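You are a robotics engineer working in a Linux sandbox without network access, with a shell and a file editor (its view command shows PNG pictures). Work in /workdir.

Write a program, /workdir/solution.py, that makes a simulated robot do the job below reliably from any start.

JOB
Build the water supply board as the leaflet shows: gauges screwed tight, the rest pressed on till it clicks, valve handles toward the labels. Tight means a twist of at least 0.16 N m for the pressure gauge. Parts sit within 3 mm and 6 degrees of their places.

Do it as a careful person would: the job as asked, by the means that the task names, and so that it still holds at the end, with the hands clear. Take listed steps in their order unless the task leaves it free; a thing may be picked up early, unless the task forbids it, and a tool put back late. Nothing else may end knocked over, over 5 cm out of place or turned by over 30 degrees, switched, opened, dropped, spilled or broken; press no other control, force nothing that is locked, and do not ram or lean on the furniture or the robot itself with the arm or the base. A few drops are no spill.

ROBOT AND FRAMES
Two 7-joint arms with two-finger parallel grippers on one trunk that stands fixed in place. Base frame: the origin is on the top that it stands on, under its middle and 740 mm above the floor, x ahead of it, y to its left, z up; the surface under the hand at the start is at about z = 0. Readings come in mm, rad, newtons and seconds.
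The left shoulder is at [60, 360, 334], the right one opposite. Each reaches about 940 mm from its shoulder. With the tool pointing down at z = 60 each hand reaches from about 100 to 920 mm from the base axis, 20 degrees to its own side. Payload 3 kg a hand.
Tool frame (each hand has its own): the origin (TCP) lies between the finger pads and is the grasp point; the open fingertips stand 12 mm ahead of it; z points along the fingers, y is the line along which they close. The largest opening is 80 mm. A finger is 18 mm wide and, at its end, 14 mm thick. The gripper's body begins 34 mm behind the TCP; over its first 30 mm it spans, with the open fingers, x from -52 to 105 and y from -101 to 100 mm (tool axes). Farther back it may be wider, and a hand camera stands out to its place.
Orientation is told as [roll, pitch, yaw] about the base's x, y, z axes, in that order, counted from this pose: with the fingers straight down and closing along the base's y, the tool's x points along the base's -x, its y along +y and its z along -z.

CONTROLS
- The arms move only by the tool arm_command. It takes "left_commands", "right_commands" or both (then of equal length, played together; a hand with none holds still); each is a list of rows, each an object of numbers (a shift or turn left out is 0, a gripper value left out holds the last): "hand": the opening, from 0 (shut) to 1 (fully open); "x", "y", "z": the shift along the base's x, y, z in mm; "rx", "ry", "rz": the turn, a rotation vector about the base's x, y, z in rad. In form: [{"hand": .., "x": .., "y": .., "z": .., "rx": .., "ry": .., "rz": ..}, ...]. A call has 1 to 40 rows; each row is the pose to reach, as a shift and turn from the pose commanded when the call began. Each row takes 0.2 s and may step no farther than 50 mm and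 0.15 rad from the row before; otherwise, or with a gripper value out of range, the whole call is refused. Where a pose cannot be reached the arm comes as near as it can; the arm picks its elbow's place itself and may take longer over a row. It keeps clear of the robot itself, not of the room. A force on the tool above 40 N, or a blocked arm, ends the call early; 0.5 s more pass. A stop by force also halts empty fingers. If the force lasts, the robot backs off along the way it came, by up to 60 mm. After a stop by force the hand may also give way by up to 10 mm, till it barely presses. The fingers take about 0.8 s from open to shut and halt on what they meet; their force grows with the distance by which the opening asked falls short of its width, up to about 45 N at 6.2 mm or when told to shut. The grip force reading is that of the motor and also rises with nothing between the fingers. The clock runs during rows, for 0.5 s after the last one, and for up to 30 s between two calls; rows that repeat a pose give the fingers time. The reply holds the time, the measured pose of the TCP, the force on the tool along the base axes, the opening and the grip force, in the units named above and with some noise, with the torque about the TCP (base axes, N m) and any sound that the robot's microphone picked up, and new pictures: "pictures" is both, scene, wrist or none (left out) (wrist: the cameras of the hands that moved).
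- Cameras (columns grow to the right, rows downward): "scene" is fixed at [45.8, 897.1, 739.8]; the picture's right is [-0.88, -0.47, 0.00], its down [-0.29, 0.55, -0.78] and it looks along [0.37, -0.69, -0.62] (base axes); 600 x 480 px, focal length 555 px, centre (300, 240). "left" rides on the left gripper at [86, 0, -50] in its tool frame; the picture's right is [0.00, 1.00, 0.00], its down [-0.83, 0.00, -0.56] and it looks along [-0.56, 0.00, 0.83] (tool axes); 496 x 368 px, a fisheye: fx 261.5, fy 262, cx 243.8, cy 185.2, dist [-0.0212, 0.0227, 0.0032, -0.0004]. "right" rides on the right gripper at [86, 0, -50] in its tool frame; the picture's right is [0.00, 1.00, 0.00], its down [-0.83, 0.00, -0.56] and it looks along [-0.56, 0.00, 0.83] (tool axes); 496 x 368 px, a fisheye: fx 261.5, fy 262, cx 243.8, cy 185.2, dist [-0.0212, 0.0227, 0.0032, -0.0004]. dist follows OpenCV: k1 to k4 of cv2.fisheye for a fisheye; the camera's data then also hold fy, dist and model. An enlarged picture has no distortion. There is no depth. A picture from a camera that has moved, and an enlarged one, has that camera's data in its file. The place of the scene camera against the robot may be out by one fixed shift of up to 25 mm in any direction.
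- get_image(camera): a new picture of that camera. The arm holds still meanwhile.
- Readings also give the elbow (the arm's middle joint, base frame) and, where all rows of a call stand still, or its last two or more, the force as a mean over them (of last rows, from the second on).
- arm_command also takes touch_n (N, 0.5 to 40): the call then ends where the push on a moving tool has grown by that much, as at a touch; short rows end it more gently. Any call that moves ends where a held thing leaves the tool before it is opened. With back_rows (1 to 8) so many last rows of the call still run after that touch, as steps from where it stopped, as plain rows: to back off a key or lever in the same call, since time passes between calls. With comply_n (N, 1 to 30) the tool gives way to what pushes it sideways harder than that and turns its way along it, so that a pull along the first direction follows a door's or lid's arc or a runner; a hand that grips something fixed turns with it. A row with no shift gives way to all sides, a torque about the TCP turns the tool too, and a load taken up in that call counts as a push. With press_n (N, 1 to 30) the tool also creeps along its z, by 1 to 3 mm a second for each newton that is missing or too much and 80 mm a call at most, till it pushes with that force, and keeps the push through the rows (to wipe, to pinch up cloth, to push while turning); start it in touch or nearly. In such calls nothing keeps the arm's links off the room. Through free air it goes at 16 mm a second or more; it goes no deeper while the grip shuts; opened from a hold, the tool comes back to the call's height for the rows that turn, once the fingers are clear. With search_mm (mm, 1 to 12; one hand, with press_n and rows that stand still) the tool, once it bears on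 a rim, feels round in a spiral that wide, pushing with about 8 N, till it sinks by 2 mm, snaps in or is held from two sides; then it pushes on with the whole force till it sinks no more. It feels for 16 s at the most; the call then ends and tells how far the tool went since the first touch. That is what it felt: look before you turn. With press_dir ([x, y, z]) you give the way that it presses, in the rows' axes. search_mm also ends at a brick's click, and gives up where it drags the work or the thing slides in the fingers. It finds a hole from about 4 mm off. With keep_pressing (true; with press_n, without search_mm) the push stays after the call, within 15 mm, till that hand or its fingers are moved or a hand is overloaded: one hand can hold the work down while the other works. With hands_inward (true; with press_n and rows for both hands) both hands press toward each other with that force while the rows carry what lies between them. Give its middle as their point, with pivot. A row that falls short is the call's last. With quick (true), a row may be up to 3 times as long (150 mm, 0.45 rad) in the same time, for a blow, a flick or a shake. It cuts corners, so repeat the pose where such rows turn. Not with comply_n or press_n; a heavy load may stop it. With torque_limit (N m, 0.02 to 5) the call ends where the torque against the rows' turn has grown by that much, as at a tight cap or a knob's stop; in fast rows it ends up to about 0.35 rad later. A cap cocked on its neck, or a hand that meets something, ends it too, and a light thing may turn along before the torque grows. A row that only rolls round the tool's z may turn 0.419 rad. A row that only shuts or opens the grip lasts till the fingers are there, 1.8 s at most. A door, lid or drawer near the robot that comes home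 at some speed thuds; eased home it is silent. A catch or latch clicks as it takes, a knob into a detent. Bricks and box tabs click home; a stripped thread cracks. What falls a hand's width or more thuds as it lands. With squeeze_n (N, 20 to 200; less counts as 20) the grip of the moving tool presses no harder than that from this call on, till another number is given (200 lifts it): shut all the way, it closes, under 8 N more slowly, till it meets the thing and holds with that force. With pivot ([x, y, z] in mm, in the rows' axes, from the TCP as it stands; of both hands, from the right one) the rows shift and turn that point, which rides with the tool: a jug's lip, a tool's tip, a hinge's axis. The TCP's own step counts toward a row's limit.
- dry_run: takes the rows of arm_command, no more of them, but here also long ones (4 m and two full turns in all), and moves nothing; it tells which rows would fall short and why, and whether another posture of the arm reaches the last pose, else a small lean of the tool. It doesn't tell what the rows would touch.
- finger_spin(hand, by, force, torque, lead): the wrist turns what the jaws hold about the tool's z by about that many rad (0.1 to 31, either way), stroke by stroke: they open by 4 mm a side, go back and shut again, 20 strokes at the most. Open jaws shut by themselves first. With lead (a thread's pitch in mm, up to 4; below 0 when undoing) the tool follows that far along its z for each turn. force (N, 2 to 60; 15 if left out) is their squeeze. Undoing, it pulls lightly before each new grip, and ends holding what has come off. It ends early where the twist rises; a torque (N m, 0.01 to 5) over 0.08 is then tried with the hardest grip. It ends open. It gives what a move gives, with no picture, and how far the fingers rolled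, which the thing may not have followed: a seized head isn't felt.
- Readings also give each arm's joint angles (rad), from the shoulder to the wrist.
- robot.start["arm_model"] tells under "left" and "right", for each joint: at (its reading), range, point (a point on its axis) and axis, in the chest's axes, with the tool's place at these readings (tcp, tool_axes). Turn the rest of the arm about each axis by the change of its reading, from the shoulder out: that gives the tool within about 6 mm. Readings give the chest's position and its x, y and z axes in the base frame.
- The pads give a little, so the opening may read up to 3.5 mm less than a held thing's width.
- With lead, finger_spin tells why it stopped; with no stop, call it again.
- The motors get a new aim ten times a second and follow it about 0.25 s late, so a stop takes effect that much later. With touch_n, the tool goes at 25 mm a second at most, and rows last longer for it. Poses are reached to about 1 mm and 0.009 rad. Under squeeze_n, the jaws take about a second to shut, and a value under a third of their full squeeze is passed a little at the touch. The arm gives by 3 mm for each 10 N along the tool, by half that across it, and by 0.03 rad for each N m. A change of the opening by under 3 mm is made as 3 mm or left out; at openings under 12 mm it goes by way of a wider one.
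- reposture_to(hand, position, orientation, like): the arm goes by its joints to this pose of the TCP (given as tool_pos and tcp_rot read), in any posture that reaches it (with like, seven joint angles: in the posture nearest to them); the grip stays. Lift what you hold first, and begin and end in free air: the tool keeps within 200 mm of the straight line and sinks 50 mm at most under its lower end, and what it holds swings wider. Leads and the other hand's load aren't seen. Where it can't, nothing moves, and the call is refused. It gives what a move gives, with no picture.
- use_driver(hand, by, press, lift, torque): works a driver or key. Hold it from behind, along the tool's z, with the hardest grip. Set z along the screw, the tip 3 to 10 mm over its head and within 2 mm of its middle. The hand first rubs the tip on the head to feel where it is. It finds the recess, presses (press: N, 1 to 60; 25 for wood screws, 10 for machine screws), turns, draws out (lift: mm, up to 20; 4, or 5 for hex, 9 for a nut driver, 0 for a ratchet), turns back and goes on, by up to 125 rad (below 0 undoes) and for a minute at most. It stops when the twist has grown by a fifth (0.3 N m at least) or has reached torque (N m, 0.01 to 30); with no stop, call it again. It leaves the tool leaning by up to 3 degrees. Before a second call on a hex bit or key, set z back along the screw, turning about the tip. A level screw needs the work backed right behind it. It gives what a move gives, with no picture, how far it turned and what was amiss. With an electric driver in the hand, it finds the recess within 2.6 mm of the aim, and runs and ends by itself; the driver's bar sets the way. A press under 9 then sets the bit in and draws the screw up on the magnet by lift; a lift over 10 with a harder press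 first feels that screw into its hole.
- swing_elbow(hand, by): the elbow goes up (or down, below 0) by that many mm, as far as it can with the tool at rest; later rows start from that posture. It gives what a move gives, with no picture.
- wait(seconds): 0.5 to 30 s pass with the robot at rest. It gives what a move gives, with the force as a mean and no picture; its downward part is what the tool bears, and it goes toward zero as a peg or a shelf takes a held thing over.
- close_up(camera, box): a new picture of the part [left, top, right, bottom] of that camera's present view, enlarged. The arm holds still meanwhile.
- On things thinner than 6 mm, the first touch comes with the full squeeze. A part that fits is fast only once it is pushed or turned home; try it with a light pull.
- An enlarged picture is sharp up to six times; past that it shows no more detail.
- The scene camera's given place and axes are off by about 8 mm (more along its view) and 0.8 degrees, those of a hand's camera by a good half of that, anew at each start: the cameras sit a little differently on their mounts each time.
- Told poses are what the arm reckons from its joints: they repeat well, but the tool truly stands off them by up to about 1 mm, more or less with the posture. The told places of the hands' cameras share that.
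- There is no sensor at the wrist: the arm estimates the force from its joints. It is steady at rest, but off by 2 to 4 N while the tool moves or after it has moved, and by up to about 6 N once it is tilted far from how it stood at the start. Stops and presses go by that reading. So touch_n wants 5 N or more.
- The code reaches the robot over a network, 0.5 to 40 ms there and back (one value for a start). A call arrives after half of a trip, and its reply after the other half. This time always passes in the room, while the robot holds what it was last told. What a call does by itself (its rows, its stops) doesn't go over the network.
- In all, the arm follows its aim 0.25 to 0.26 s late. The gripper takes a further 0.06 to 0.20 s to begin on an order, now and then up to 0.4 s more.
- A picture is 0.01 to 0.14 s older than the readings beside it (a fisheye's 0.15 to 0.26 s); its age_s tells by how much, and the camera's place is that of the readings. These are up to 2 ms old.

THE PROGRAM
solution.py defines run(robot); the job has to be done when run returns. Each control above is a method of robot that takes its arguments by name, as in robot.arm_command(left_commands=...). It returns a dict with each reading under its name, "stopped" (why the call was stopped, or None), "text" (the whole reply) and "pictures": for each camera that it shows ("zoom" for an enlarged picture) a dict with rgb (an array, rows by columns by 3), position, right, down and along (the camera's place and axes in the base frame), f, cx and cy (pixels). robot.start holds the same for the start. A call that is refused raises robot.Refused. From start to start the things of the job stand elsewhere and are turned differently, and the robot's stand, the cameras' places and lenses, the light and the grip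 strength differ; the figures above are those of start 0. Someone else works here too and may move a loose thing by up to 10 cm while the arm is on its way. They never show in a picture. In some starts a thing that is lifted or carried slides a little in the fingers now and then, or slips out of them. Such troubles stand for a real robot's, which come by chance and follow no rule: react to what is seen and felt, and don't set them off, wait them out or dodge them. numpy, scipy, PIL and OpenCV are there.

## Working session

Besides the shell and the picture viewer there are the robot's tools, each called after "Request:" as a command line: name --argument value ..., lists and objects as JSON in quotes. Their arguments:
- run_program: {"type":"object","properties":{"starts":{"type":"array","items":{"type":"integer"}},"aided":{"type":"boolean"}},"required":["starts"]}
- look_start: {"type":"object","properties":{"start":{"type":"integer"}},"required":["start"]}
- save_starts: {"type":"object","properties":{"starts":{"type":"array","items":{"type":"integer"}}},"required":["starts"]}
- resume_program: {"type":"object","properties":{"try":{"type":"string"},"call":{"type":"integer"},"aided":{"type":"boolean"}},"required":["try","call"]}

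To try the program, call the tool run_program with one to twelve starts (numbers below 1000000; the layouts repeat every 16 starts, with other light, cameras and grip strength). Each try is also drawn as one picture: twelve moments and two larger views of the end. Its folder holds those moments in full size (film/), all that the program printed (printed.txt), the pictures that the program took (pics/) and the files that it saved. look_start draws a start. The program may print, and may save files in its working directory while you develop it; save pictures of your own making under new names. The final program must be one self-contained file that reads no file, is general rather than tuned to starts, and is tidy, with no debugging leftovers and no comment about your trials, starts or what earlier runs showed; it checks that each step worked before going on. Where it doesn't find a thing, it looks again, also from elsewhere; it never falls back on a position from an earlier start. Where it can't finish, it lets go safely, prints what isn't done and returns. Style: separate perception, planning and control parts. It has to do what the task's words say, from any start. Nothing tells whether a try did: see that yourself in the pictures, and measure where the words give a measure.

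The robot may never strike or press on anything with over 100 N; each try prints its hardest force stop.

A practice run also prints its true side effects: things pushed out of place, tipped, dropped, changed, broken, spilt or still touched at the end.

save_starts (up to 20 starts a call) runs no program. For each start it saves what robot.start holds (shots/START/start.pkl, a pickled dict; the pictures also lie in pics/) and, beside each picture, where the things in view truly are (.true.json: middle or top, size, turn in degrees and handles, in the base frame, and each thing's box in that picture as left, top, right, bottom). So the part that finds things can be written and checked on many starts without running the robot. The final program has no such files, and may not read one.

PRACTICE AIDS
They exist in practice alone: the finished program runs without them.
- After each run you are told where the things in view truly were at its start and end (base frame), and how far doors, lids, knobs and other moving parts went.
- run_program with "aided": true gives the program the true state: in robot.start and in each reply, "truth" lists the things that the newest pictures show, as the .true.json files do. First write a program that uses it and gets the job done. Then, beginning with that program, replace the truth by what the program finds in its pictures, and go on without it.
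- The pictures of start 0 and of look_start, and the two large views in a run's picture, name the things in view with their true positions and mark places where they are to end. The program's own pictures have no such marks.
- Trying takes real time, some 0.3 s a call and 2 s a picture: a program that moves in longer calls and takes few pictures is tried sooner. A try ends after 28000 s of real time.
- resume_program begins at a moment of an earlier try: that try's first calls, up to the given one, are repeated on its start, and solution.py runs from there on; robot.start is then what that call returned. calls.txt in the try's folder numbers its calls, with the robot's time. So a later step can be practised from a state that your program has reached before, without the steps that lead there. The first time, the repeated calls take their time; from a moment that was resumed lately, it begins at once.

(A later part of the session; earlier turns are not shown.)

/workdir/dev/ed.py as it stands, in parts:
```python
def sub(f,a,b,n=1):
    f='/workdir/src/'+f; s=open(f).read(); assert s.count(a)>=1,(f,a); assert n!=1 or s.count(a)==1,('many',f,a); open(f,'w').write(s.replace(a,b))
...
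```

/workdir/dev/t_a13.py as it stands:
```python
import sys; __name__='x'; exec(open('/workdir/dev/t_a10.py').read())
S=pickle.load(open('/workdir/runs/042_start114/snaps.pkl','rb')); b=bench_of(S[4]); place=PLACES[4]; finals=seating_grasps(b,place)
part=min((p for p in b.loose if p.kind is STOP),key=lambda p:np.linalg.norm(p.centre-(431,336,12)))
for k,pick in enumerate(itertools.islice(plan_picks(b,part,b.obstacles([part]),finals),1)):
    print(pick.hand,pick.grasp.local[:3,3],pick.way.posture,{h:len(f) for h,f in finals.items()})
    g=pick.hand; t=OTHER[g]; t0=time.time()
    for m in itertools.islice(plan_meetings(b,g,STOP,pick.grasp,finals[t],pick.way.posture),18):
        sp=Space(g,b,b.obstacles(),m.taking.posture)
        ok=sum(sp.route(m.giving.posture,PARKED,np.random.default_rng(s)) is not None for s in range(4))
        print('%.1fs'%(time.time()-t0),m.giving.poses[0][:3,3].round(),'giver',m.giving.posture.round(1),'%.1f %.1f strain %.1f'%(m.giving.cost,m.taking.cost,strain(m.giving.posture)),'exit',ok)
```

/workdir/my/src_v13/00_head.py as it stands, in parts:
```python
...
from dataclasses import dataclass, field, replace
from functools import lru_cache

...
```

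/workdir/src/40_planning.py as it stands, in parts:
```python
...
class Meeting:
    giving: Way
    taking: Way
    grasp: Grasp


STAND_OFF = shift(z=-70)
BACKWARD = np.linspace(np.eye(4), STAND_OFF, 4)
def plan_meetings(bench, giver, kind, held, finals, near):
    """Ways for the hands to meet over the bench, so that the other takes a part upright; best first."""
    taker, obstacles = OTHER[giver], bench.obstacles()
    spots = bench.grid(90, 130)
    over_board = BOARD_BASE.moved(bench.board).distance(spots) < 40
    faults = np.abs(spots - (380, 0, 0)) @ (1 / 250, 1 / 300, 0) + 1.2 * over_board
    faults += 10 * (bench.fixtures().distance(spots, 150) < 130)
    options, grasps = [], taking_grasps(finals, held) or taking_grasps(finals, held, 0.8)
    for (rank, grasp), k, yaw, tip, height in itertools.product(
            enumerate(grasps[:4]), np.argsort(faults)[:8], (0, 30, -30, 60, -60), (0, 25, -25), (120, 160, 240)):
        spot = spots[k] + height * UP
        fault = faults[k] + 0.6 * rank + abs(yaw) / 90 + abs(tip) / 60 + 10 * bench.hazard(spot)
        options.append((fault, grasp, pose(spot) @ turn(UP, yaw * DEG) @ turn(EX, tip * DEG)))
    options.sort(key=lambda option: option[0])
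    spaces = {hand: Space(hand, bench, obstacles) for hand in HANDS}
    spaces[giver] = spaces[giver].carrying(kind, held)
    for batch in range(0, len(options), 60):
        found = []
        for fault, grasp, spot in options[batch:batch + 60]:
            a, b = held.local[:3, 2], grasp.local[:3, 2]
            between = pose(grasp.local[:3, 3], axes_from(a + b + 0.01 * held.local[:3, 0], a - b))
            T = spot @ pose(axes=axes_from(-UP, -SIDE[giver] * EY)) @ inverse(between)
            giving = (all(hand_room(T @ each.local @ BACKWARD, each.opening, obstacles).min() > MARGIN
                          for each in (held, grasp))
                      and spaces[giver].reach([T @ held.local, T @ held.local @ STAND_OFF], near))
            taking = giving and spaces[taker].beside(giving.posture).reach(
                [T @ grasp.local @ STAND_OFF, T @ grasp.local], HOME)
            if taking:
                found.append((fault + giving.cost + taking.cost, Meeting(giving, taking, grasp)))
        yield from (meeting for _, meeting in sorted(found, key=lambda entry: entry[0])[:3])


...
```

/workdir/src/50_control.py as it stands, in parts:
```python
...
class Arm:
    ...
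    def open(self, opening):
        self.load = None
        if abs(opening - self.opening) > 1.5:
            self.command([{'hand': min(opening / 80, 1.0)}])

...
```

```bash
cd /workdir; export OMP_NUM_THREADS=1 OPENBLAS_NUM_THREADS=1; time python dev/t_a13.py 2>&1 | tail -30; cat dev/t_a10.py; cat dev/j2.sh
```

```text
right [6.76 0.   5.19] [ 1.01  0.72  0.06  1.65 -0.43  0.68  1.38] {'left': 24, 'right': 0}
4.2s [348. 140. 154.] giver [-0.4  1.1  1.3  2.4 -2.5  0.7  1.6] 6.2 5.0 strain 2.5 exit 3
4.4s [367. 140. 154.] giver [ 0.9  0.4 -0.   2.2  1.4  0.9 -2.4] 2.9 9.6 strain 0.9 exit 4
7.0s [273. 138. 154.] giver [-0.3  1.1  1.2  2.3 -2.5  0.2  1.3] 5.8 9.0 strain 2.4 exit 4
7.6s [348. 139. 162.] giver [ 0.9  0.3  0.1  2.4 -0.4 -0.   0.3] 2.3 2.3 strain 0.9 exit 4
11.6s [341. 147. 154.] giver [-0.3  1.3  1.4  2.4 -2.4  1.4  1.8] 6.6 2.4 strain 2.8 exit 3
11.9s [358. 137. 162.] giver [ 0.5  0.3  0.5  2.3  0.7  0.2 -1.2] 3.1 7.1 strain 0.9 exit 4
12.8s [340. 147. 162.] giver [ 1.5  0.3 -0.5  2.3 -0.7  0.2  1.3] 2.9 2.3 strain 1.2 exit 4
13.1s [263. 139. 162.] giver [ 1.4  0.2 -0.3  2.5 -0.7 -0.1  0.8] 2.8 3.7 strain 1.2 exit 4
13.3s [367. 140. 154.] giver [ 0.9  0.4 -0.   2.2  1.4  0.9 -2.4] 2.9 8.6 strain 0.9 exit 4
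14.0s [348. 139. 162.] giver [ 0.9  0.3  0.1  2.4 -0.4 -0.   0.3] 2.3 3.7 strain 0.9 exit 4
14.6s [340. 147. 162.] giver [ 1.5  0.3 -0.5  2.3 -0.7  0.2  1.3] 2.9 3.3 strain 1.2 exit 4
14.9s [263. 139. 162.] giver [ 1.4  0.2 -0.3  2.5 -0.7 -0.1  0.8] 2.8 3.6 strain 1.2 exit 4
15.7s [348. 228. 162.] giver [ 1.   0.4  0.1  2.1 -0.5  0.1  0.4] 1.8 2.3 strain 0.8 exit 4
16.0s [432. 228. 162.] giver [ 0.9  0.5  0.1  2.  -0.2  0.1  0.1] 1.7 2.3 strain 0.7 exit 4
16.3s [442. 226. 162.] giver [ 0.8  0.5  0.2  1.9  0.5  0.4 -1.1] 2.0 2.6 strain 0.7 exit 4
17.4s [341. 236. 162.] giver [ 1.2  0.4 -0.1  2.  -0.7  0.3  1.3] 1.9 2.2 strain 0.9 exit 4
17.7s [425. 236. 162.] giver [ 1.1  0.5 -0.1  1.9 -0.6  0.3  1. ] 1.6 2.5 strain 0.8 exit 4
17.9s [264. 229. 162.] giver [ 1.1  0.4  0.   2.2 -0.7  0.1  0.8] 2.0 2.7 strain 0.9 exit 4
import sys; exec(open('/workdir/dev/cases.py').read())
def bench_of(n):
    b=Bench(n['board']); b.pegboard=unplain(n['peg']); b.loose=[Part(BY[a],T) for a,T in n['loose']]; b.fitted={PLACES[i]:Part(PLACES[i].kind,T) for i,T in n['fitted'].items()}; return b
if __name__=='__main__':
 for C in pickle.load(open('/workdir/my/stuck.pkl','rb')):
    if not C['parked']: continue
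    b=bench_of(C['snap']); h=C['hand']; o=OTHER[h]; sp=Space(h,b,b.obstacles(),C['q'][o]); r=[]
    for trail in ([],C['trail']):
        r.append(sum(sp.route(C['q'][h],PARKED,np.random.default_rng(s),trail=trail) is not None for s in range(6)))
    line=''
    if joint_distance(C['q'][o],PARKED)>0.2:
        so=Space(o,b,b.obstacles(),C['q'][h]).carrying(STOP,upright_grasps(STOP)[0]); s2=Space(h,b,b.obstacles())
        line='other first %d then %d'%(sum(so.route(C['q'][o],PARKED,np.random.default_rng(s)) is not None for s in range(6)),sum(s2.route(C['q'][h],PARKED,np.random.default_rng(s),trail=C['trail']) is not None for s in range(6)))
    tr=[C['q'][h]]+C['trail'][::-1][:5]
    print(C['run'],C['n'],h,'room %.0f'%sp.room(C['q'][h][None])[0],'plain/trail',r,line,'retrace',[round(sp.room(np.linspace(a,c,30)).min()) for a,c in zip(tr,tr[1:])],flush=True)
cd /workdir; export OMP_NUM_THREADS=1 OPENBLAS_NUM_THREADS=1; (timeout 570 python dev/t_j2.py 0 1 2 3 4 5 6 7 > my/ga.txt 2>&1 & timeout 570 python dev/t_j2.py 8 9 10 11 12 13 14 15 > my/gb.txt 2>&1; wait); cat my/ga.txt my/gb.txt | cut -c1-250
real	0m18.879s
user	0m18.404s
sys	0m0.450s
```

```bash
cd /workdir; cat src/50_control.py
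```

```text
# ======================================================================================================
# Control
# ======================================================================================================

MOST_ROWS = 40


class Setback(Exception):
    """A step didn't go as planned. where is the spot that needs another look, if there is one."""

    def __init__(self, message, where=None):
        super().__init__(message)
        self.where = where


class Refusal(Setback):
    """The robot refused a call."""


class Rig:
    """The robot, its latest readings, and how many parts it has heard click home and not pop out again."""

    def __init__(self, robot):
        self.robot, self.readings, self.catches, self.arms = robot, dict(robot.start), 0, {}
        self.arms = {hand: Arm(self, hand) for hand in HANDS}

    def call(self, control, **arguments):
        try:
            reply = getattr(self.robot, control)(**arguments)
        except self.robot.Refused as refusal:
            raise Refusal(f'{control} was refused: {refusal}') from refusal
        self.readings.update(reply)
        heard = str(reply.get('heard'))
        self.catches += heard.count('snap') + heard.count('click') - heard.count('pop')
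        for arm in self.arms.values():
            arm.check_hold(str(reply.get('stopped')))
        return reply

    def body(self):
        return sum((arm_body(arm.hand, arm.joints) + hand_body(arm.opening).moved(arm.pose)
                    for arm in self.arms.values()), TRUNK)


class Arm:
    """One arm with its hand and camera, and the kind of part that it holds, by which grasp."""

    def __init__(self, rig, hand):
        self.rig, self.hand = rig, hand
        self.load, self.grasp = None, None
        self.trail, self.way = [], None
        self.calibration, self.chance = Calibration(), np.random.default_rng(0)
        self.lens = View(rig.call('get_image', camera=hand)['pictures'][hand], np.eye(4), self.calibration)

    def reading(self, name):
        return np.array(self.rig.readings[f'{self.hand}_{name}'], float)

    @property
    def pose(self):
        axes = Rotation.from_euler('xyz', self.reading('tcp_rot')).as_matrix()
        return pose(self.reading('tool_pos'), axes) @ FINGERS_DOWN

    @property
    def joints(self):
        return self.reading('joint angles')

    @property
    def opening(self):
        return float(self.reading('grip_width'))

    @property
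    def is_parked(self):
        return joint_distance(self.joints, PARKED) < 0.2

    @property
    def part(self):
        return Part(self.load, self.pose @ inverse(self.grasp.local))

    def picture(self, scenery=NOTHING):
        reply = self.rig.call('get_image', camera=self.hand)
        return View(reply['pictures'][self.hand], self.pose, self.calibration, self.rig.body() + scenery)

    def sight(self, scenery=NOTHING):
        """The camera as it now stands, without a new picture."""
        self.lens.tool, self.lens.cover = self.pose, self.rig.body() + scenery
        self.lens.update()
        return self.lens

    def close_up(self, centre, half, scenery=NOTHING):
        """A picture of all within half of a point, enlarged unless that fills the view."""
        middle = self.sight().project(centre).clip(20, self.lens.size - 20)
        radius = self.lens.focal[0] * np.arctan(half / np.linalg.norm(centre - self.lens.eye))
        if radius > 175:
            return self.picture(scenery)
        box = np.r_[(middle - radius).clip(0, None), np.minimum(middle + radius, self.lens.size)]
        reply = self.rig.call('close_up', camera=self.hand, box=[int(round(edge)) for edge in box])
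        return View(reply['pictures']['zoom'], self.pose, self.calibration, self.rig.body() + scenery)

    def check_hold(self, stopped):
        if self.load and (self.opening < 3 or f'({self.hand} hand): the held thing left' in stopped):
            lost, self.load = self.part, None
            raise Setback(f'the {lost.kind.name} slipped out of the {self.hand} hand', lost.centre)

    def command(self, rows, **options):
        return self.rig.call('arm_command', **{f'{self.hand}_commands': rows}, **options)

    def rows(self, path, step):
        """Rows that lead the tool straight through the poses, at most step apart."""
        start, rows = self.pose, []
        for a, b in zip([start, *path], path):
            move, rotation = difference(a, b)
            count = int(max(np.linalg.norm(move), 200 * np.linalg.norm(rotation)) / step) + 1
            for share in np.arange(1, count + 1) / count:
                T = pose(share * move + a[:3, 3]) @ turn(rotation, share) @ pose(axes=a[:3, :3])
                values = np.concatenate(difference(start, T)).tolist()
                rows.append(dict(zip(('x', 'y', 'z', 'rx', 'ry', 'rz'), values)))
        return rows

    def can_follow(self, path):
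        reply = self.rig.call('dry_run', **{f'{self.hand}_commands': self.rows(path, 30)})
        return not any('fall short' in key for key in reply)

    def short_of(self, T):
        return np.linalg.norm(T[:3, 3] - self.pose[:3, 3])

    def move(self, *path, step=20):
        """Goes straight through the poses in free air. A jolt as it lifts off something doesn't end that."""
        for _ in range(4):
            start, rows = self.pose, self.rows(path, step)
            stopped = self.command(rows + rows[-1:])['stopped']
            if stopped and rows[0]['z'] > 1 and self.short_of(start) < 4:
                continue
            if stopped and 'force' in stopped and rows[-1]['z'] < 1:
                raise Setback(f'the {self.hand} hand ran into something')
            if stopped or self.short_of(path[-1]) < 1.5:
                break
            path = path[-1:]
        if self.short_of(path[-1]) > 8:
            raise Setback(f'the {self.hand} hand was held up')

    def feel(self, T, force=8):
        """Goes slowly toward a pose, till it touches something. Returns how far it stopped short."""
        self.command(self.rows([T], max(2.5, self.short_of(T) / 36)), touch_n=force)
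        return self.short_of(T)

    def rise_to(self, height):
        self.move(shift(z=height - self.pose[2, 3]) @ self.pose)

    def leave(self):
        """Goes back up the way by which it came down."""
        if self.way:
            entry, over, _ = self.way.poses
            lifted = above(self.pose, max(0.0, over[2, 3] - self.pose[2, 3]))
            self.move(lifted, pose(entry[:3, 3], lifted[:3, :3]))
            self.way = None

    def travel(self, space, goal):
        """Goes by its joints to a posture. Returns whether it got there."""
        for attempt in range(4):
            route = space.route(self.joints, goal, self.chance, attempt == 0, self.trail)
            if route is None:
                return False
            for start, end in zip([self.joints, *route], route):
                self.trail.append(self.joints)
                if not self.swing(start, end):
                    break
            else:
                return True
        return False

    def step_back(self):
        """Retraces its last swing. Returns whether there was one."""
        return bool(self.trail) and self.swing(self.joints, self.trail.pop())

    def swing(self, start, end):
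        """Goes from one posture to another in short steps. Returns whether it could keep to that line."""
        line = np.linspace(start, end, int(np.abs(end - start).max() / 0.8) + 2)
        for last, posture in zip(line, line[1:]):
            if np.ptp(ball_centres(self.hand, np.array([self.joints, last])), axis=0).max() > 55:
                return False
            T = tool_pose(self.hand, posture)
            try:
                reply = self.rig.call('reposture_to', hand=self.hand, position=T[:3, 3].tolist(),
                                      orientation=roll_pitch_yaw(T @ FINGERS_DOWN).tolist(), like=posture.tolist())
            except Refusal:
                if not self.glide(tool_pose(self.hand, np.linspace(last, posture, 6)[1:])):
                    return False
            else:
                if reply['stopped'] and self.short_of(T) > 10:
                    raise Setback(f'the {self.hand} arm was stopped: {reply["stopped"]}')
        return True

    def glide(self, poses):
        """Leads the tool through the poses with the elbow left to the robot, if it can. Returns whether it did."""
        path = list(poses)
        if len(self.rows(path, 29)) >= MOST_ROWS or not self.can_follow(path):
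            return False
        self.move(*path, step=29)
        return True

    def open(self, opening):
        self.load = None
        if abs(opening - self.opening) > 1.5:
            self.command([{'hand': min(opening / 80, 1.0)}])

    def shut(self):
        """Shuts the fingers with their whole force."""
        self.command([{'hand': 0.0}] * 2)

    def take(self, part, grasp):
        """Feels its way to a part, and grips it."""
        T = grasp.tool(part)
        if self.feel(T) > 2.5:
            raise Setback(f'the {self.hand} hand touched something on its way to the {part.kind.name}', part.centre)
        self.shut()
        width = self.opening
        if not grasp.admits(width):
            self.open(grasp.opening)
            raise Setback(f'the {self.hand} hand shut to {width:.0f} mm on the {part.kind.name}', part.centre)
        if abs(width - grasp.width) > 3.5:
            grasp = replace(grasp, local=inverse(part.pose) @ T, width=width, upright=False)
        self.load, self.grasp = part.kind, replace(grasp, skew=0.0, spare=12.0)

    def let_go(self):
        """Lowers what it holds till that bears on something, lets go and rises clear."""
        start = self.pose
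        self.feel(shift(z=-start[2, 3]) @ start, 10)
        self.open(self.grasp.opening)
        self.move(pose(start[:3, 3], self.pose[:3, :3]))

    def press(self, force, seconds, **options):
        """Presses straight down."""
        self.command([{'z': 0.0}] * int(seconds / 0.2), press_n=force, press_dir=[0, 0, -1], **options)

    def shove(self, depth):
        """Adds a short push to a press, for what takes more than a steady press may give."""
        self.command([{'z': -depth}, {'z': -depth}, {'z': 3.0}])

    def ease(self):
        """Takes the push off what the tool bears on."""
        for _ in range(3):
            push = self.reading('force')[2]
            if push < 6:
                return
            self.command([{'z': 0.3 * (push - 2)}])

    def screw(self, angle, torque):
        """Screws what stands between the fingers in, or out. Returns how far it turned, and whether it got tight."""
        self.load, turned = None, 0.0
        for _ in range(4):
            reply = self.rig.call('finger_spin', hand=self.hand, by=angle - turned, force=20, torque=torque,
                                  lead=np.copysign(GAUGE_PITCH, angle))
            turned += np.copysign(float(reply.get('fingers rolled', 0)), angle)
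            if reply['stopped'] or abs(turned) > abs(angle) - 0.2:
                break
        return turned, 'rose to the torque' in reply['text']

    def twist(self, angle, torque):
        """Turns slowly about the vertical, unless that takes more than the torque."""
        T = self.pose
        T[:3] = np.c_[turn(UP, angle)[:3, :3] @ T[:3, :3], T[:3, 3]]
        self.command(self.rows([T], 4), torque_limit=torque)
```

```bash
cd /workdir; sed -n 1,310p src/60_job.py
```

```text
# ======================================================================================================
# The job
# ======================================================================================================

class Crew:
    """The two arms at the bench: one works while the other keeps out of the way."""

    def __init__(self, robot):
        self.rig = Rig(robot)
        self.arms, self.bench = self.rig.arms, None

    def space(self, arm):
        other = self.arms[OTHER[arm.hand]]
        if self.bench is None:
            return Space(arm.hand, None, NOTHING, other.joints, floor=360)
        obstacles = self.bench.obstacles() + (other.part.body if other.load else NOTHING)
        space = Space(arm.hand, self.bench, obstacles, other.joints)
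        return space.carrying(arm.load, arm.grasp) if arm.load else space

    def travel(self, arm, posture):
        return arm.travel(self.space(arm), posture)

    def park(self, arm):
        """Brings an arm to its rest. If it is hemmed in, the other makes way; then it may retrace its swings."""
        other = self.arms[OTHER[arm.hand]]
        for _ in range(10):
            if arm.is_parked or self.travel(arm, PARKED):
                return arm.trail.clear()
            if not (arm.step_back() if other.is_parked else self.travel(other, PARKED)):
                break
        raise Setback(f'the {arm.hand} arm found no way to its rest')

    def rest(self):
        for arm in self.arms.values():
            self.park(arm)

    def use(self, hand):
        self.park(self.arms[OTHER[hand]])
        return self.arms[hand]

    def can_start(self, arm, way):
        """Brings an arm to the start of a way. Returns whether it is there and can follow the way."""
        return self.travel(arm, way.posture) and arm.can_follow(way.poses[1:])

    def come_down(self, arm, ways):
        """Brings an arm over the end of the first way that it can follow. Returns that end, or None."""
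        for way in itertools.islice(ways, 6):
            if self.can_start(arm, way):
                arm.way = way
                arm.move(way.poses[1])
                return way.poses[2]
        return None


class Scout:
    """Looks about, and keeps what is known of the bench up to date."""

    def __init__(self, crew):
        self.crew, self.pitches = crew, itertools.cycle((210, 210, 170))

    @property
    def bench(self):
        return self.crew.bench

    def scenery(self):
        return self.bench.furniture() if self.bench else NOTHING

    def aim(self, arm, points, distance, earlier=(), blockers=NOTHING, **limits):
        """Brings the arm's camera to where it sees the points. Returns whether it could."""
        other = self.crew.arms[OTHER[arm.hand]]
        blockers += self.scenery() + TRUNK + arm_body(other.hand, other.joints)
        posture = plan_look(self.crew.space(arm), arm.joints, points, distance, blockers,
                            [view.eye for view in earlier], **limits)
        arm.open(80)
        return posture is not None and self.crew.travel(arm, posture)

    def get_bearings(self):
        """Finds the board, and learns from its labels how the cameras really sit."""
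        for arm in self.crew.arms.values():
            arm.rise_to(max(430, arm.pose[2, 3]))
        for hand, (x, y) in itertools.product(HANDS, ((330, 0), (400, 200), (400, -200))):
            arm = self.crew.use(hand)
            if not self.aim(arm, np.array([(x, y, 0.0)]), 530, elevations=(72, 86)):
                continue
            board = find_board(arm.picture())
            if board is None:
                continue
            self.crew.bench = Bench(board)
            views = [view for hand in HANDS for view in self.view_labels(self.crew.use(hand))]
            self.bench.board, scores = calibrate(board, views)
            if np.median(scores) > 0.6:
                return
            self.crew.bench = None
        raise Setback('the board was not found')

    def view_labels(self, arm):
        side, views = SIDE[arm.hand], []
        for y, distance, azimuth in ((0, 400, 180), (110, 210, 180), (-100, 210, 180), (-100, 210, 270),
                                     (0, 400, 270), (110, 210, 90), (0, 380, 90), (0, 210, 30)):
            centre = carry(self.bench.board, (-40, side * y, BOARD_TOP))
            if self.aim(arm, centre[None], distance, azimuths=[side * azimuth + k for k in (0, -20, 20)]):
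                views.append(arm.close_up(centre, 0.68 * distance))
        return views

    def search(self, near=None):
        """Looks for the parts that are missing: near a point first, then all over the bench."""
        for around in ([] if near is None else [near]) + [None]:
            if any(map(self.bench.missing, KINDS_OF_PART)):
                self.survey(around)

    def survey(self, around):
        """Looks over the bench, or over all near a point, square by square and from two sides."""
        bench, pitch = self.bench, next(self.pitches)
        centres = [centre + BOARD_TOP * UP for centre in bench.grid(pitch, pitch / 2)
                   if around is None or np.abs(centre - around)[:2].max() < 250]
        tiles = [Tile(centre, pitch / 2, bench.fixtures()) for centre in centres]
        for hand in HANDS:
            for tile in sorted(tiles, key=lambda tile: -SIDE[hand] * tile.centre[1]):
                for _ in range(3 if SIDE[hand] * tile.centre[1] > -60 else 0):
                    if tile.is_seen() or not self.aim(self.crew.use(hand), tile.unseen(), 2 * pitch, tile.views,
                                                      elevations=(62, 78)):
                        break
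                    arm = self.crew.arms[hand]
                    sight = arm.sight(self.scenery())
                    for other in tiles:
                        if other is tile or other.gains_by(sight):
                            other.add(arm.close_up(other.centre, other.half + 60, self.scenery()))
        self.interpret([tile for tile in tiles if tile.views], around is None)

    def interpret(self, tiles, is_whole):
        """Brings the list of loose parts up to date from the tiles of a survey."""
        if not tiles:
            return
        bench = self.bench
        bench.loose = [part for part in bench.loose
                       if not (part.kind in FITTINGS and any(tile.holds(part.centre) for tile in tiles))]
        views = [view for tile in tiles for view in tile.views]
        centres = np.array([tile.centre for tile in tiles])
        middle = (centres.min(0) + centres.max(0)) / 2
        overview = Patch(middle, np.abs(centres - middle).max() + 200, 5, views, bench.things()).merge()
        if is_whole:
            found = find_pegboard(overview, views, BOARD_BASE.moved(bench.board) + bench.furniture())
            bench.pegboard = NOTHING if found is None else PEGBOARD.moved(found)
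        headers = filter(bench.missing, HEADERS.values())
        bench.loose += find_parts(overview, views, bench.things(), bench.fixtures(), headers)
        for tile in tiles:
            bench.loose += tile.parts(views, bench.things(), FITTINGS)

    def examine(self, part, hand):
        """Looks at a loose part and its neighbours from close by. Returns the part as it is now known."""
        bench, kind = self.bench, part.kind
        tile = Tile(part.centre, kind.radius + 45, bench.fixtures())
        standing = sum((other.body for other in bench.fitted.values()), NOTHING)
        for hand, distance in itertools.product((hand, OTHER[hand]), (210, 210, 310)):
            if len(tile.views) < 2:
                arm = self.crew.use(hand)
                if self.aim(arm, carry(part.pose, kind.samples), distance + kind.radius, tile.views, standing):
                    tile.add(arm.close_up(tile.centre, tile.half + 45, self.scenery()))
        if not tile.views:
            return part
        kinds = FITTINGS if kind in FITTINGS else [kind]
        bench.loose = [other for other in bench.loose if not (other.kind in kinds and tile.holds(other.centre))]
        found = tile.parts(tile.views, bench.things(), kinds)
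        bench.loose += found
        alike = [other for other in found if other.kind is kind]
        if not alike:
            raise Setback(f'the {kind.name} is no longer where it was', part.centre)
        return min(alike, key=lambda other: np.linalg.norm(other.centre - part.centre))

    def recheck(self, arm, part):
        """Takes a last look at a loose part from just over it."""
        view = arm.close_up(part.centre, part.kind.radius + 15, self.scenery())
        T, score = fit_pose(part.kind.body, part.pose, [view], self.bench.things([part]),
                            (3, 3, 0.3, 0.001, 0.001, 0.1), (4, 3, 2, 1.2))
        if score < 0.25:
            raise Setback(f'the {part.kind.name} has moved', part.centre)
        part.pose = T

    def check_grip(self, arm, *helpers):
        """Sees how the part really lies in a hand. Returns that hand's view of it, and whether that is sure."""
        part = arm.part
        views = [each.close_up(part.centre, part.kind.radius + 25) for each in (arm, *helpers)]
        T, score = fit_held(part, arm.pose, views, self.bench.things())
        if score > SURE_HOLD:
            arm.grasp = replace(arm.grasp, local=inverse(T) @ arm.pose)
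        return views[0], score > SURE_HOLD

    def sight_seat(self, arm, place):
        """The pose that the held part is to get, as the hand's camera sees it from just over the place."""
        view, is_sure = self.check_grip(arm)
        if not is_sure:
            raise Setback(f'the {place.kind.name} sits badly in the {arm.hand} hand')
        seat = find_seat(self.bench, place, view, arm.part.body)
        return seat @ turn(UP, heading((inverse(seat) @ arm.part.pose)[:3, 0])) if place.kind.is_round else seat

    def inspect(self, arm, place):
        """The pose of a place as the hand's camera sees it, and that of the part on it or None."""
        part = self.bench.fitted[place]
        view = arm.close_up(part.centre, part.kind.radius + 25)
        seat = find_seat(self.bench, place, view)
        return seat, find_seated(part.kind, seat, view, self.bench.things([part]))

    def review(self, places):
        """Looks at the board from well above it. Returns those of the places on which it misses the part."""
        doubtful = set(places)
        for hand, azimuth in itertools.product(HANDS, (180, 120)):
            if doubtful:
                arm, azimuths = self.crew.use(hand), [SIDE[hand] * azimuth + k for k in (0, -20, 20)]
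                if self.aim(arm, self.bench.finished().centres, 450, azimuths=azimuths, elevations=(66, 78)):
                    doubtful = {place for place in doubtful if self.inspect(arm, place)[1] is None}
        return doubtful


class Handler:
    """Picks parts up, passes them from hand to hand and puts them down."""

    def __init__(self, crew, scout):
        self.crew, self.scout, self.bench, self.tried = crew, scout, crew.bench, []

    def picks(self, part, finals=None, rough=False):
        """Ways to pick a part up: those first that haven't been tried."""
        spare = []
        for pick in plan_picks(self.bench, part, self.bench.obstacles([part]), finals, rough):
            times = sum(map(pick.resembles, self.tried))
            if times == 0:
                yield pick
            elif times == 1:
                spare.append(pick)
        yield from spare

    def fetch(self, place):
        """Gets a part for the place into a hand, held so that it can be fitted. Returns that arm."""
        finals = seating_grasps(self.bench, place)
        for _ in range(5):
            part = self.scout.examine(*self.choose(place.kind, finals))
            arm = self.pick_up(self.picks(part, finals))
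            if arm:
                return arm if arm.grasp.upright else self.hand_over(arm, finals[OTHER[arm.hand]])
            self.make_room(part)
        raise Setback(f'no {place.kind.name} could be gripped')

    def choose(self, kind, finals):
        """The part to take next, and the hand to look at it with. Those near the board go while there is room."""
        finished = self.bench.finished()

        def rank(part):
            failures = sum(np.linalg.norm(pick.part.centre - part.centre) < 25 for pick in self.tried)
            return failures, finished.distance(part.centre, 2000)

        parts = sorted((part for part in self.bench.loose if part.kind is kind), key=rank)
        if not parts:
            raise Setback(f'no {kind.name} was found')
        for part in parts:
            for pick in self.picks(part, finals):
                return part, pick.hand
        part = next(filter(self.first_to_move, parts), parts[0])
        return part, nearer_hand(part.centre)

    def pick_up(self, picks):
        """Lifts a part in the first of these ways that an arm can follow. Returns that arm, or None."""
        for pick in itertools.islice(picks, 6):
            self.tried.append(pick)
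            arm, part = self.crew.use(pick.hand), pick.part
            arm.open(pick.grasp.opening)
            if self.crew.come_down(arm, [pick.way]) is not None:
                self.scout.recheck(arm, part)
                arm.move(above(pick.grasp.tool(part), 38))
                arm.take(part, pick.grasp)
                self.bench.loose.remove(part)
                arm.leave()
                if pick.grasp.skew:
                    self.scout.check_grip(arm)
                return arm
        return None

    def hand_over(self, giver, finals):
        """Passes the part to the other hand, which takes it from above. Returns that arm."""
        crew, taker = self.crew, self.crew.arms[OTHER[giver.hand]]
        taker.open(upright_grasps(giver.load)[0].opening)
        meetings = plan_meetings(self.bench, giver.hand, giver.load, giver.grasp, finals, giver.joints)
        for meeting in itertools.islice(meetings, 8):
            if crew.can_start(giver, meeting.giving) and crew.can_start(taker, meeting.taking):
                break
            crew.park(taker)
        else:
            raise Setback('the hands found no way to meet')
        grasp, stand_off = meeting.grasp, taker.pose
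        try:
            taker.move(taker.pose @ shift(z=20))
            _, is_sure = self.scout.check_grip(giver, taker)
            if not (is_sure and taking_grasps([grasp], giver.grasp, 0.3)):
                raise Setback(f'the {giver.load.name} has shifted too far to be passed on')
            taker.move(giver.part.pose @ grasp.local @ shift(z=-38))
            taker.take(giver.part, grasp)
        except Setback:
            taker.move(taker.pose @ shift(z=-min(40.0, taker.short_of(stand_off))), stand_off)
            raise
        try:
            giver.open(giver.grasp.opening)
        finally:
            giver.command(giver.rows([giver.pose @ STAND_OFF], 20))
        crew.park(giver)
        return taker

    def put_down(self, arm):
        """Lays the held part on a free spot from where it can be taken well."""
        bench, kind = self.bench, arm.load
        self.crew.use(arm.hand)
```

```bash
cd /workdir; sed -n 310,606p src/60_job.py
```

```text
        self.crew.use(arm.hand)
        self.scout.check_grip(arm)
        place = min((place for place in PLACES if place.kind is kind), key=lambda place: place in bench.fitted)
        finals = seating_grasps(bench, place)
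        for rest in resting_poses(kind, arm.grasp):
            ways = plan_put_downs(bench, self.crew.space(arm), kind, arm.grasp, rest, arm.pose[:3, 3], finals)
            T = self.crew.come_down(arm, ways)
            if T is not None:
                break
        else:
            raise Setback(f'there was no room to put the {kind.name} down')
        if arm.feel(shift(z=-8) @ T) > 13:
            arm.feel(shift(z=-8) @ T, 12)
        bench.loose.append(arm.part)
        arm.open(arm.grasp.opening)
        arm.leave()

    def first_to_move(self, part):
        """The part itself if it can be gripped; else the nearest neighbour that can, unless that is no use.

        Rough grasps are the last resort.
        """
        near = [other for other in self.bench.loose if other.body.distance(part.centre, 200) < 130]
        near.sort(key=lambda other: np.linalg.norm(other.centre - part.centre))
        for rough in (False, True):
            if any(plan_picks(self.bench, part, self.bench.obstacles(self.bench.loose), rough=rough)):
                for other in near:
                    if any(self.picks(other, rough=rough)):
                        return other
        return None

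    def make_room(self, part):
        """Moves a part that can't be taken as it lies to a free spot, or else one of its neighbours."""
        first = self.first_to_move(part)
        arm = first and self.pick_up(self.picks(part if first is part else self.examined(first), rough=True))
        if not arm:
            raise Setback(f'the {part.kind.name} could not be gripped', part.centre)
        self.put_down(arm)

    def examined(self, part):
        return self.scout.examine(part, nearer_hand(part.centre))

    def clear_board(self):
        """Moves aside the fittings that would be in the way, or out of reach, once the board is full."""
        for _ in range(10):
            part = next((part for part in self.bench.loose
                         if gets_shut_in(self.bench, part) and self.first_to_move(part)), None)
            if part is None:
                return
            part = self.examined(part)
            if gets_shut_in(self.bench, part):
                self.make_room(part)


class Fitter:
    """Fits the parts, and makes good what goes wrong."""

    def __init__(self, crew, scout):
        self.crew, self.scout, self.bench = crew, scout, crew.bench
        self.handler, self.fast, self.done = Handler(crew, scout), set(), set()
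        self.catches, self.turned = 0, {}

    def build(self):
        """Looks over the bench, again while parts are missing, and then fits them in the leaflet's order."""
        for _ in range(3):
            self.persist(self.scout.search, 2)
        for place in PLACES:
            if place.kind not in FITTINGS or HEADER_PLACES[place.row] in self.done:
                self.persist(self.handler.clear_board, 4)
                self.persist(lambda: self.fit(place), 8)

    def finish(self):
        """Empties the hands, takes them clear of the board and sees that all is still on it."""
        self.persist(self.crew.rest, 3)
        for arm in self.crew.arms.values():
            if arm.load:
                arm.let_go()
        self.done -= self.scout.review(self.done)

    def persist(self, task, attempts):
        """Tries a task again after each setback, once the hands are free and all parts are fast or accounted for.

        A fit or a plan that breaks down numerically counts as a setback too.
        """
        where = None
        for attempt in range(attempts):
            try:
                self.free_hands()
                if self.has_popped():
                    self.refasten()
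                if attempt:
                    self.scout.search(where)
                return task()
            except (Setback, ValueError, cv2.error) as setback:
                print(f'Setback: {setback}.')
                where = getattr(setback, 'where', None)

    def free_hands(self):
        for arm in self.crew.arms.values():
            arm.leave()
        for arm in self.crew.arms.values():
            if arm.load:
                self.handler.put_down(arm)

    def has_clicked(self):
        return self.crew.rig.catches > self.catches

    def has_popped(self):
        return self.crew.rig.catches < self.catches

    def refasten(self):
        """Presses on the parts in turn, from the middle of the latest row, till what has popped has clicked again.

        A header that carries fittings is pressed through them.
        """
        fitted = list(self.bench.fitted)
        covered = {HEADER_PLACES[place.row] for place in fitted if place.kind in FITTINGS}
        suspects = [place for place in fitted if place in self.fast - covered and place.kind is not GAUGE]
        for place in sorted(suspects, key=lambda place: (place.row != fitted[-1].row, abs(place.seat[1, 3]))):
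            arm = self.has_popped() and self.come_back(place)
            if arm:
                self.push_home(arm, place, self.scout.inspect(arm, place)[0], self.catches)
                arm.leave()
        if self.has_popped():
            self.catches = self.crew.rig.catches
            raise Setback('a part that was heard to pop has not clicked again')

    def fit(self, place):
        """Puts a part on its place, unless one is there, and works on it till it is fast and seen to be right.

        A valve no longer turns once it has clicked, so it is set straight before it is pushed home.
        """
        arm = self.come_back(place) if place in self.bench.fitted else self.put_on(place)
        if not arm:
            raise Setback(f'no arm could get back to the {place.name}')
        for attempt in range(6):
            if self.has_popped() and (attempt or place.kind is GAUGE):
                raise Setback('a part has popped out of its catch')
            seat, found = self.scout.inspect(arm, place)
            askew = 0.0 if found is None else difference(seat, found)[1][2]
            if place.kind is not GAUGE and self.has_clicked():
                self.fast.add(place)
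                self.catches = self.crew.rig.catches
            if place in self.fast:
                if abs(askew) < 6 * DEG:
                    self.done.add(place)
                return arm.leave()
            if found is None:
                del self.bench.fitted[place]
                raise Setback(f'the {place.name} did not stay in its place', seat[:3, 3])
            if place.kind is GAUGE:
                self.screw_in(arm, place, found)
            elif place.kind in VALVES.values() and abs(askew) > (2 + attempt / 2) * DEG:
                self.straighten(arm, place, found, askew)
            else:
                self.push_home(arm, place, found, self.catches + 1)
            arm.rise_to(arm.way.poses[1][2, 3])
        raise Setback(f'the {place.name} is not yet as it should be')

    def come_over(self, arm, grasp, place):
        ways = plan_seatings(self.bench, self.crew.space(arm), grasp, place, arm.joints)
        return self.crew.come_down(arm, sorted(ways, key=lambda way: way.cost)) is not None

    def come_back(self, place):
        """Brings an empty hand over a part that is on its place. Returns that arm, or None."""
        for hand, grasps in seating_grasps(self.bench, place).items():
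            if grasps:
                arm = self.crew.use(hand)
                arm.grasp = max(grasps, key=lambda grasp: grasp.merit)
                arm.open(arm.grasp.opening)
                if self.come_over(arm, arm.grasp, place):
                    return arm
        return None

    def put_on(self, place):
        """Fetches a part and sets it on its place, pressing all but a valve as far as the grip allows.

        Returns the arm, which has let go and stands over the part.
        """
        arm = self.handler.fetch(place)
        if not self.come_over(arm, arm.grasp, place):
            raise Setback(f'the {arm.hand} arm could not bring the {place.name} to its place')
        self.catches = max(self.catches, self.crew.rig.catches)
        try:
            self.set_on(arm, place)
            if not (self.has_clicked() or place.kind in VALVES.values()):
                arm.press(8 if place.kind is GAUGE else 22, 2)
            arm.open(arm.grasp.opening)
        finally:
            if not arm.load:
                self.bench.fitted[place] = Part(place.kind, self.bench.seat(place))
        arm.rise_to(arm.way.poses[1][2, 3])
        return arm

    def set_on(self, arm, place):
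        for _ in range(3):
            T = self.line_up(arm, place)
            if self.enter_port(arm, T) if place.kind is GAUGE else self.slide_on(arm, place, T):
                return
            arm.rise_to(T[2, 3] + 45)
        raise Setback(f'the {place.name} would not go on')

    def line_up(self, arm, place):
        """Brings the held part just over its place. Returns the tool pose at which it will be home."""
        for _ in range(3):
            T = self.scout.sight_seat(arm, place) @ arm.grasp.local
            move, rotation = difference(above(T), arm.pose)
            arm.move(above(T))
            if np.linalg.norm(move) < 3 and np.linalg.norm(rotation) < 2 * DEG:
                break
        return T

    def slide_on(self, arm, place, T):
        """Lowers the held part toward the tool pose T. Returns whether it went well past the rim."""
        rim = T[2, 3] + place.rim - place.seat[2, 3]
        arm.move(shift(z=rim + 8 - T[2, 3]) @ T)
        arm.feel(shift(z=-2) @ T)
        if arm.pose[2, 3] > rim - 7:
            arm.press(12, 1, search_mm=5)
            arm.ease()
        return arm.pose[2, 3] < rim - 7 or self.has_clicked()

    def enter_port(self, arm, T):
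        """Touches a port's rim with the held gauge, and then lowers it in. Returns whether it went below the rim."""
        beside = T @ shift(y=5)
        arm.move(shift(z=16) @ beside)
        arm.feel(beside)
        rim = arm.pose[2, 3]
        arm.rise_to(rim + 3)
        arm.move(shift(z=rim + 3 - T[2, 3]) @ T)
        arm.feel(T)
        if arm.pose[2, 3] > rim - 2:
            arm.press(10, 1, search_mm=5)
            arm.ease()
        return arm.pose[2, 3] < rim - 2

    def push_home(self, arm, place, T, catches):
        """Presses on the part at this pose with the fingertips, harder each time, till so many catches hold."""
        kind = place.kind
        top = pose(carry(T, (*kind.upright[0][:2], kind.height)), arm.pose[:3, :3]) @ shift(z=-FINGERTIP)
        arm.move(shift(z=10) @ top)
        arm.shut()
        arm.feel(shift(z=-3) @ top)
        for depth in (0, 3, 5, 7, 9):
            if self.crew.rig.catches < catches:
                arm.press(30, 2)
                if depth:
                    arm.shove(depth)
                arm.ease()
        arm.move(shift(z=10) @ top)
        arm.open(arm.grasp.opening)

    def grip_on_place(self, arm, place, T):
        """Grips the part that stands at this pose from straight above."""
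        part = Part(place.kind, T)
        tool = pose(carry(T, arm.grasp.point), axes_from(-UP, arm.pose[:3, 0]))
        arm.move(shift(z=30) @ tool)
        arm.take(part, replace(arm.grasp, local=inverse(T) @ tool, width=place.kind.upright[1]))
        arm.load = None

    def straighten(self, arm, place, T, askew):
        """Turns back a valve that stands askew at this pose."""
        self.grip_on_place(arm, place, T)
        arm.twist(-askew, 0.4)
        arm.open(arm.grasp.opening)

    def screw_in(self, arm, place, T):
        """Screws a gauge that stands in its port tight. One that binds too early is taken out again."""
        self.grip_on_place(arm, place, T)
        arm.press(8, 1.6)
        turned, is_tight = arm.screw(30, GAUGE_TORQUE)
        self.turned[place] = self.turned.get(place, 0) + turned
        if is_tight and self.turned[place] > GAUGE_TURNS:
            self.fast.add(place)
        elif is_tight:
            arm.screw(-self.turned.pop(place) - 2 * np.pi, 2 * GAUGE_TORQUE)
            arm.shut()
            arm.load = GAUGE
            del self.bench.fitted[place]
            raise Setback(f'the {place.name} bound before it was home')
        arm.open(arm.grasp.opening)


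def run(robot):
    done = set()
    crew = Crew(robot)
    try:
        scout = Scout(crew)
        scout.get_bearings()
        fitter = Fitter(crew, scout)
        done = fitter.done
        fitter.build()
        fitter.finish()
    except Setback as setback:
        print(f'Gave up: {setback}.')
    left = [place.name for place in PLACES if place not in done]
    print(f'Not done: {", ".join(left)}.' if left else 'The water supply board is built.')
```

```bash
cd /workdir; export OMP_NUM_THREADS=1 OPENBLAS_NUM_THREADS=1; cp -r src my/src_v13b; cat > /tmp/e1.py <<'EOF'
exec(open('/workdir/dev/ed.py').read())
sub('40_planning.py','''    taking: Way
    grasp: Grasp

''','''    taking: Way
    grasp: Grasp
    cost: float

''')
sub('40_planning.py','''    """Ways for the hands to meet over the bench, so that the other takes a part upright; best first."""
''','''    """Ways for the hands to meet over the bench, so that the other takes a part upright; best first.

    Those that strain the arms are held back while the spots still to be tried may give better ones.
    """
''')
sub('40_planning.py','''    for batch in range(0, len(options), 60):
        found = []
''','''    by_cost, waiting = attrgetter('cost'), []
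    for batch in range(0, len(options), 60):
        found = []
''')
sub('40_planning.py','''                found.append((fault + giving.cost + taking.cost, Meeting(giving, taking, grasp)))
        yield from (meeting for _, meeting in sorted(found, key=lambda entry: entry[0])[:3])
''','''                found.append(Meeting(giving, taking, grasp, fault + giving.cost + taking.cost))
        waiting = sorted(waiting + sorted(found, key=by_cost)[:3], key=by_cost)
        while waiting and waiting[0].cost < fault + 7.5:
            yield waiting.pop(0)
    yield from waiting
''')
sub('00_head.py','''from functools import''','''from functools import''')
EOF
python /tmp/e1.py; cat src/00_head.py; cat dev/t_j2.py; cat dev/mk.sh
```

```text
"""Builds the water supply board: headers into their clips, then end stops and gauges, then valves.

Lengths are in mm, angles in rad and poses are 4 x 4 matrices in the base frame.
The file runs from the general to the particular: geometry, models, perception, planning, control, job.
"""
import copy
import itertools
from dataclasses import dataclass, field, replace
from functools import lru_cache

import cv2
import numpy as np
from scipy.sparse.csgraph import dijkstra
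from scipy.spatial.transform import Rotation
# the whole job with the real control code on an ideal robot: where loads travel
import sys; argv=sys.argv; __name__='x'
exec(open('/workdir/dev/t_g1.py').read())
PATH=[]; PH=['']; NCALL=[0]
class FRobot:
    class Refused(Exception): pass
    def __init__(s): s.q={h:PARKED.copy() for h in HANDS}; s.w={h:80. for h in HANDS}; s.expect=24; s.start=s.reply(); s.crew=None
    def reply(s):
        r={'stopped':None,'text':''}
        for h in HANDS:
            T=tool_pose(h,s.q[h]); r.update({h+'_tool_pos':T[:3,3],h+'_tcp_rot':roll_pitch_yaw(T@FINGERS_DOWN),h+'_joint angles':s.q[h],h+'_grip_width':s.w[h],h+'_force':np.zeros(3)})
        return r
    def get_image(s,camera): return dict(s.reply(),pictures={camera:dict(rgb=np.zeros((8,8,3),np.uint8),f=261,cx=4,cy=4)})
    def note(s,h,qs,what):
        arm=s.crew.arms[h]
        if arm.load:
            P=carry(tool_pose(h,np.array(qs)),carry(inverse(arm.grasp.local),arm.load.middle))
            for a,b in zip(P,P[1:]): PATH.append((PH[0]+what,*(a+b)/2,np.linalg.norm(a-b)))
    def reposture_to(s,hand,position,orientation,like):
        NCALL[0]+=1; s.note(hand,np.linspace(s.q[hand],like,12),' swing'); s.q[hand]=np.array(like); return s.reply()
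    def dry_run(s,**a): return s.reply()
    def arm_command(s,**a):
        h=next(h for h in HANDS if h+'_commands' in a); T0=tool_pose(h,s.q[h]); qs=[s.q[h]]; NCALL[0]+=1
        assert len(a[h+'_commands'])<=40
        for row in a[h+'_commands']:
            if 'hand' in row: s.w[h]=row['hand']*80 or s.expect; continue
            T=pose(T0[:3,3]+[row.get(k,0) for k in 'xyz'],Rotation.from_rotvec([row.get(k,0) for k in('rx','ry','rz')]).as_matrix()@T0[:3,:3])
            o=postures(h,T,288)
            if len(o): qs.append(o[joint_distance(o,qs[-1]).argmin()])
        s.note(h,qs,' line') if len(qs)>1 else None; s.q[h]=qs[-1]; return s.reply()
class FScout:
    def examine(s,p,h): return p
    def recheck(s,*a): pass
    def check_grip(s,*a): return None,True
    def search(s,*a): pass
_take=Arm.take
def take(self,part,grasp): self.rig.robot.expect=grasp.width; PH[0]='lift' if PH[0]!='meet' else 'meet'; return _take(self,part,grasp)
Arm.take=take
def phase(cls,name,label):
    f=getattr(cls,name)
    def g(*a,**k): PH[0]=label; return f(*a,**k)
    setattr(cls,name,g)
phase(Handler,'hand_over','meet'); phase(Handler,'put_down','put'); phase(Fitter,'come_over','seat'); phase(Handler,'pick_up','lift')
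_pd=Handler.put_down
def pd(self,arm):
    _pd(self,arm); p=self.bench.loose[-1]; p.pose=shift(z=-p.body.corners()[:,2].min())@p.pose; PUTS.append(f'{p.kind.name}{p.centre[:2].round().astype(int).tolist()}t{tilt_of(p.pose):.0f}')
Handler.put_down=pd; PUTS=[]
def fit(self,place):
    arm=self.handler.fetch(place)
    if not self.come_over(arm,arm.grasp,place): raise Setback('no seating')
    arm.load=None; self.bench.fitted[place]=Part(place.kind,self.bench.seat(place)); self.done.add(place); arm.leave()
Fitter.fit=fit
_p=Fitter.persist; Fitter.persist=lambda s,t,n:_p(s,t,min(n,2))
def crew_for(bench):
    R=FRobot(); crew=Crew(R); R.crew=crew; crew.bench=bench; return crew
def report(bench):
    P=np.array([p[1:] for p in PATH]); ph=np.array([p[0] for p in PATH]); L=carry(inverse(bench.board),P[:,:3])
    d=np.minimum(L[:,:2]-BENCH_LOW,BENCH_HIGH-L[:,:2]).min(1); z=(L[:,2]-15).clip(1,None); r=0.3*np.exp(-d/(1.2*z*(z/130)**0.5))
    return 'risk %.0f len %.1fm'%((r*P[:,3]).sum(),P[:,3].sum()/1e3)+' | '+' '.join(f"{k}:{(r*P[:,3])[ph==k].sum():.0f}/z{np.average(L[ph==k,2],weights=P[ph==k,3]+1e-9):.0f}/{L[ph==k,2].max():.0f}" for k in sorted(set(ph)))
for s in map(int,argv[1:]):
    bench=bench_of(s); T0=time.process_time(); PATH.clear(); PUTS.clear(); NCALL[0]=0
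    bench.loose=[p for p in bench.loose if not (s==2 and np.linalg.norm(p.centre[:2]-(313,50))<5)]
    f=Fitter(crew_for(bench),FScout()); f.build(); print(s,'done',len(f.done),'t',round(time.process_time()-T0),'puts',len(PUTS),'calls',NCALL[0],report(bench),flush=True)
#!/bin/bash
cd /workdir; cat src/*.py dev/hooks.py "$@" > solution.py; python -m py_compile solution.py && wc -l solution.py
```

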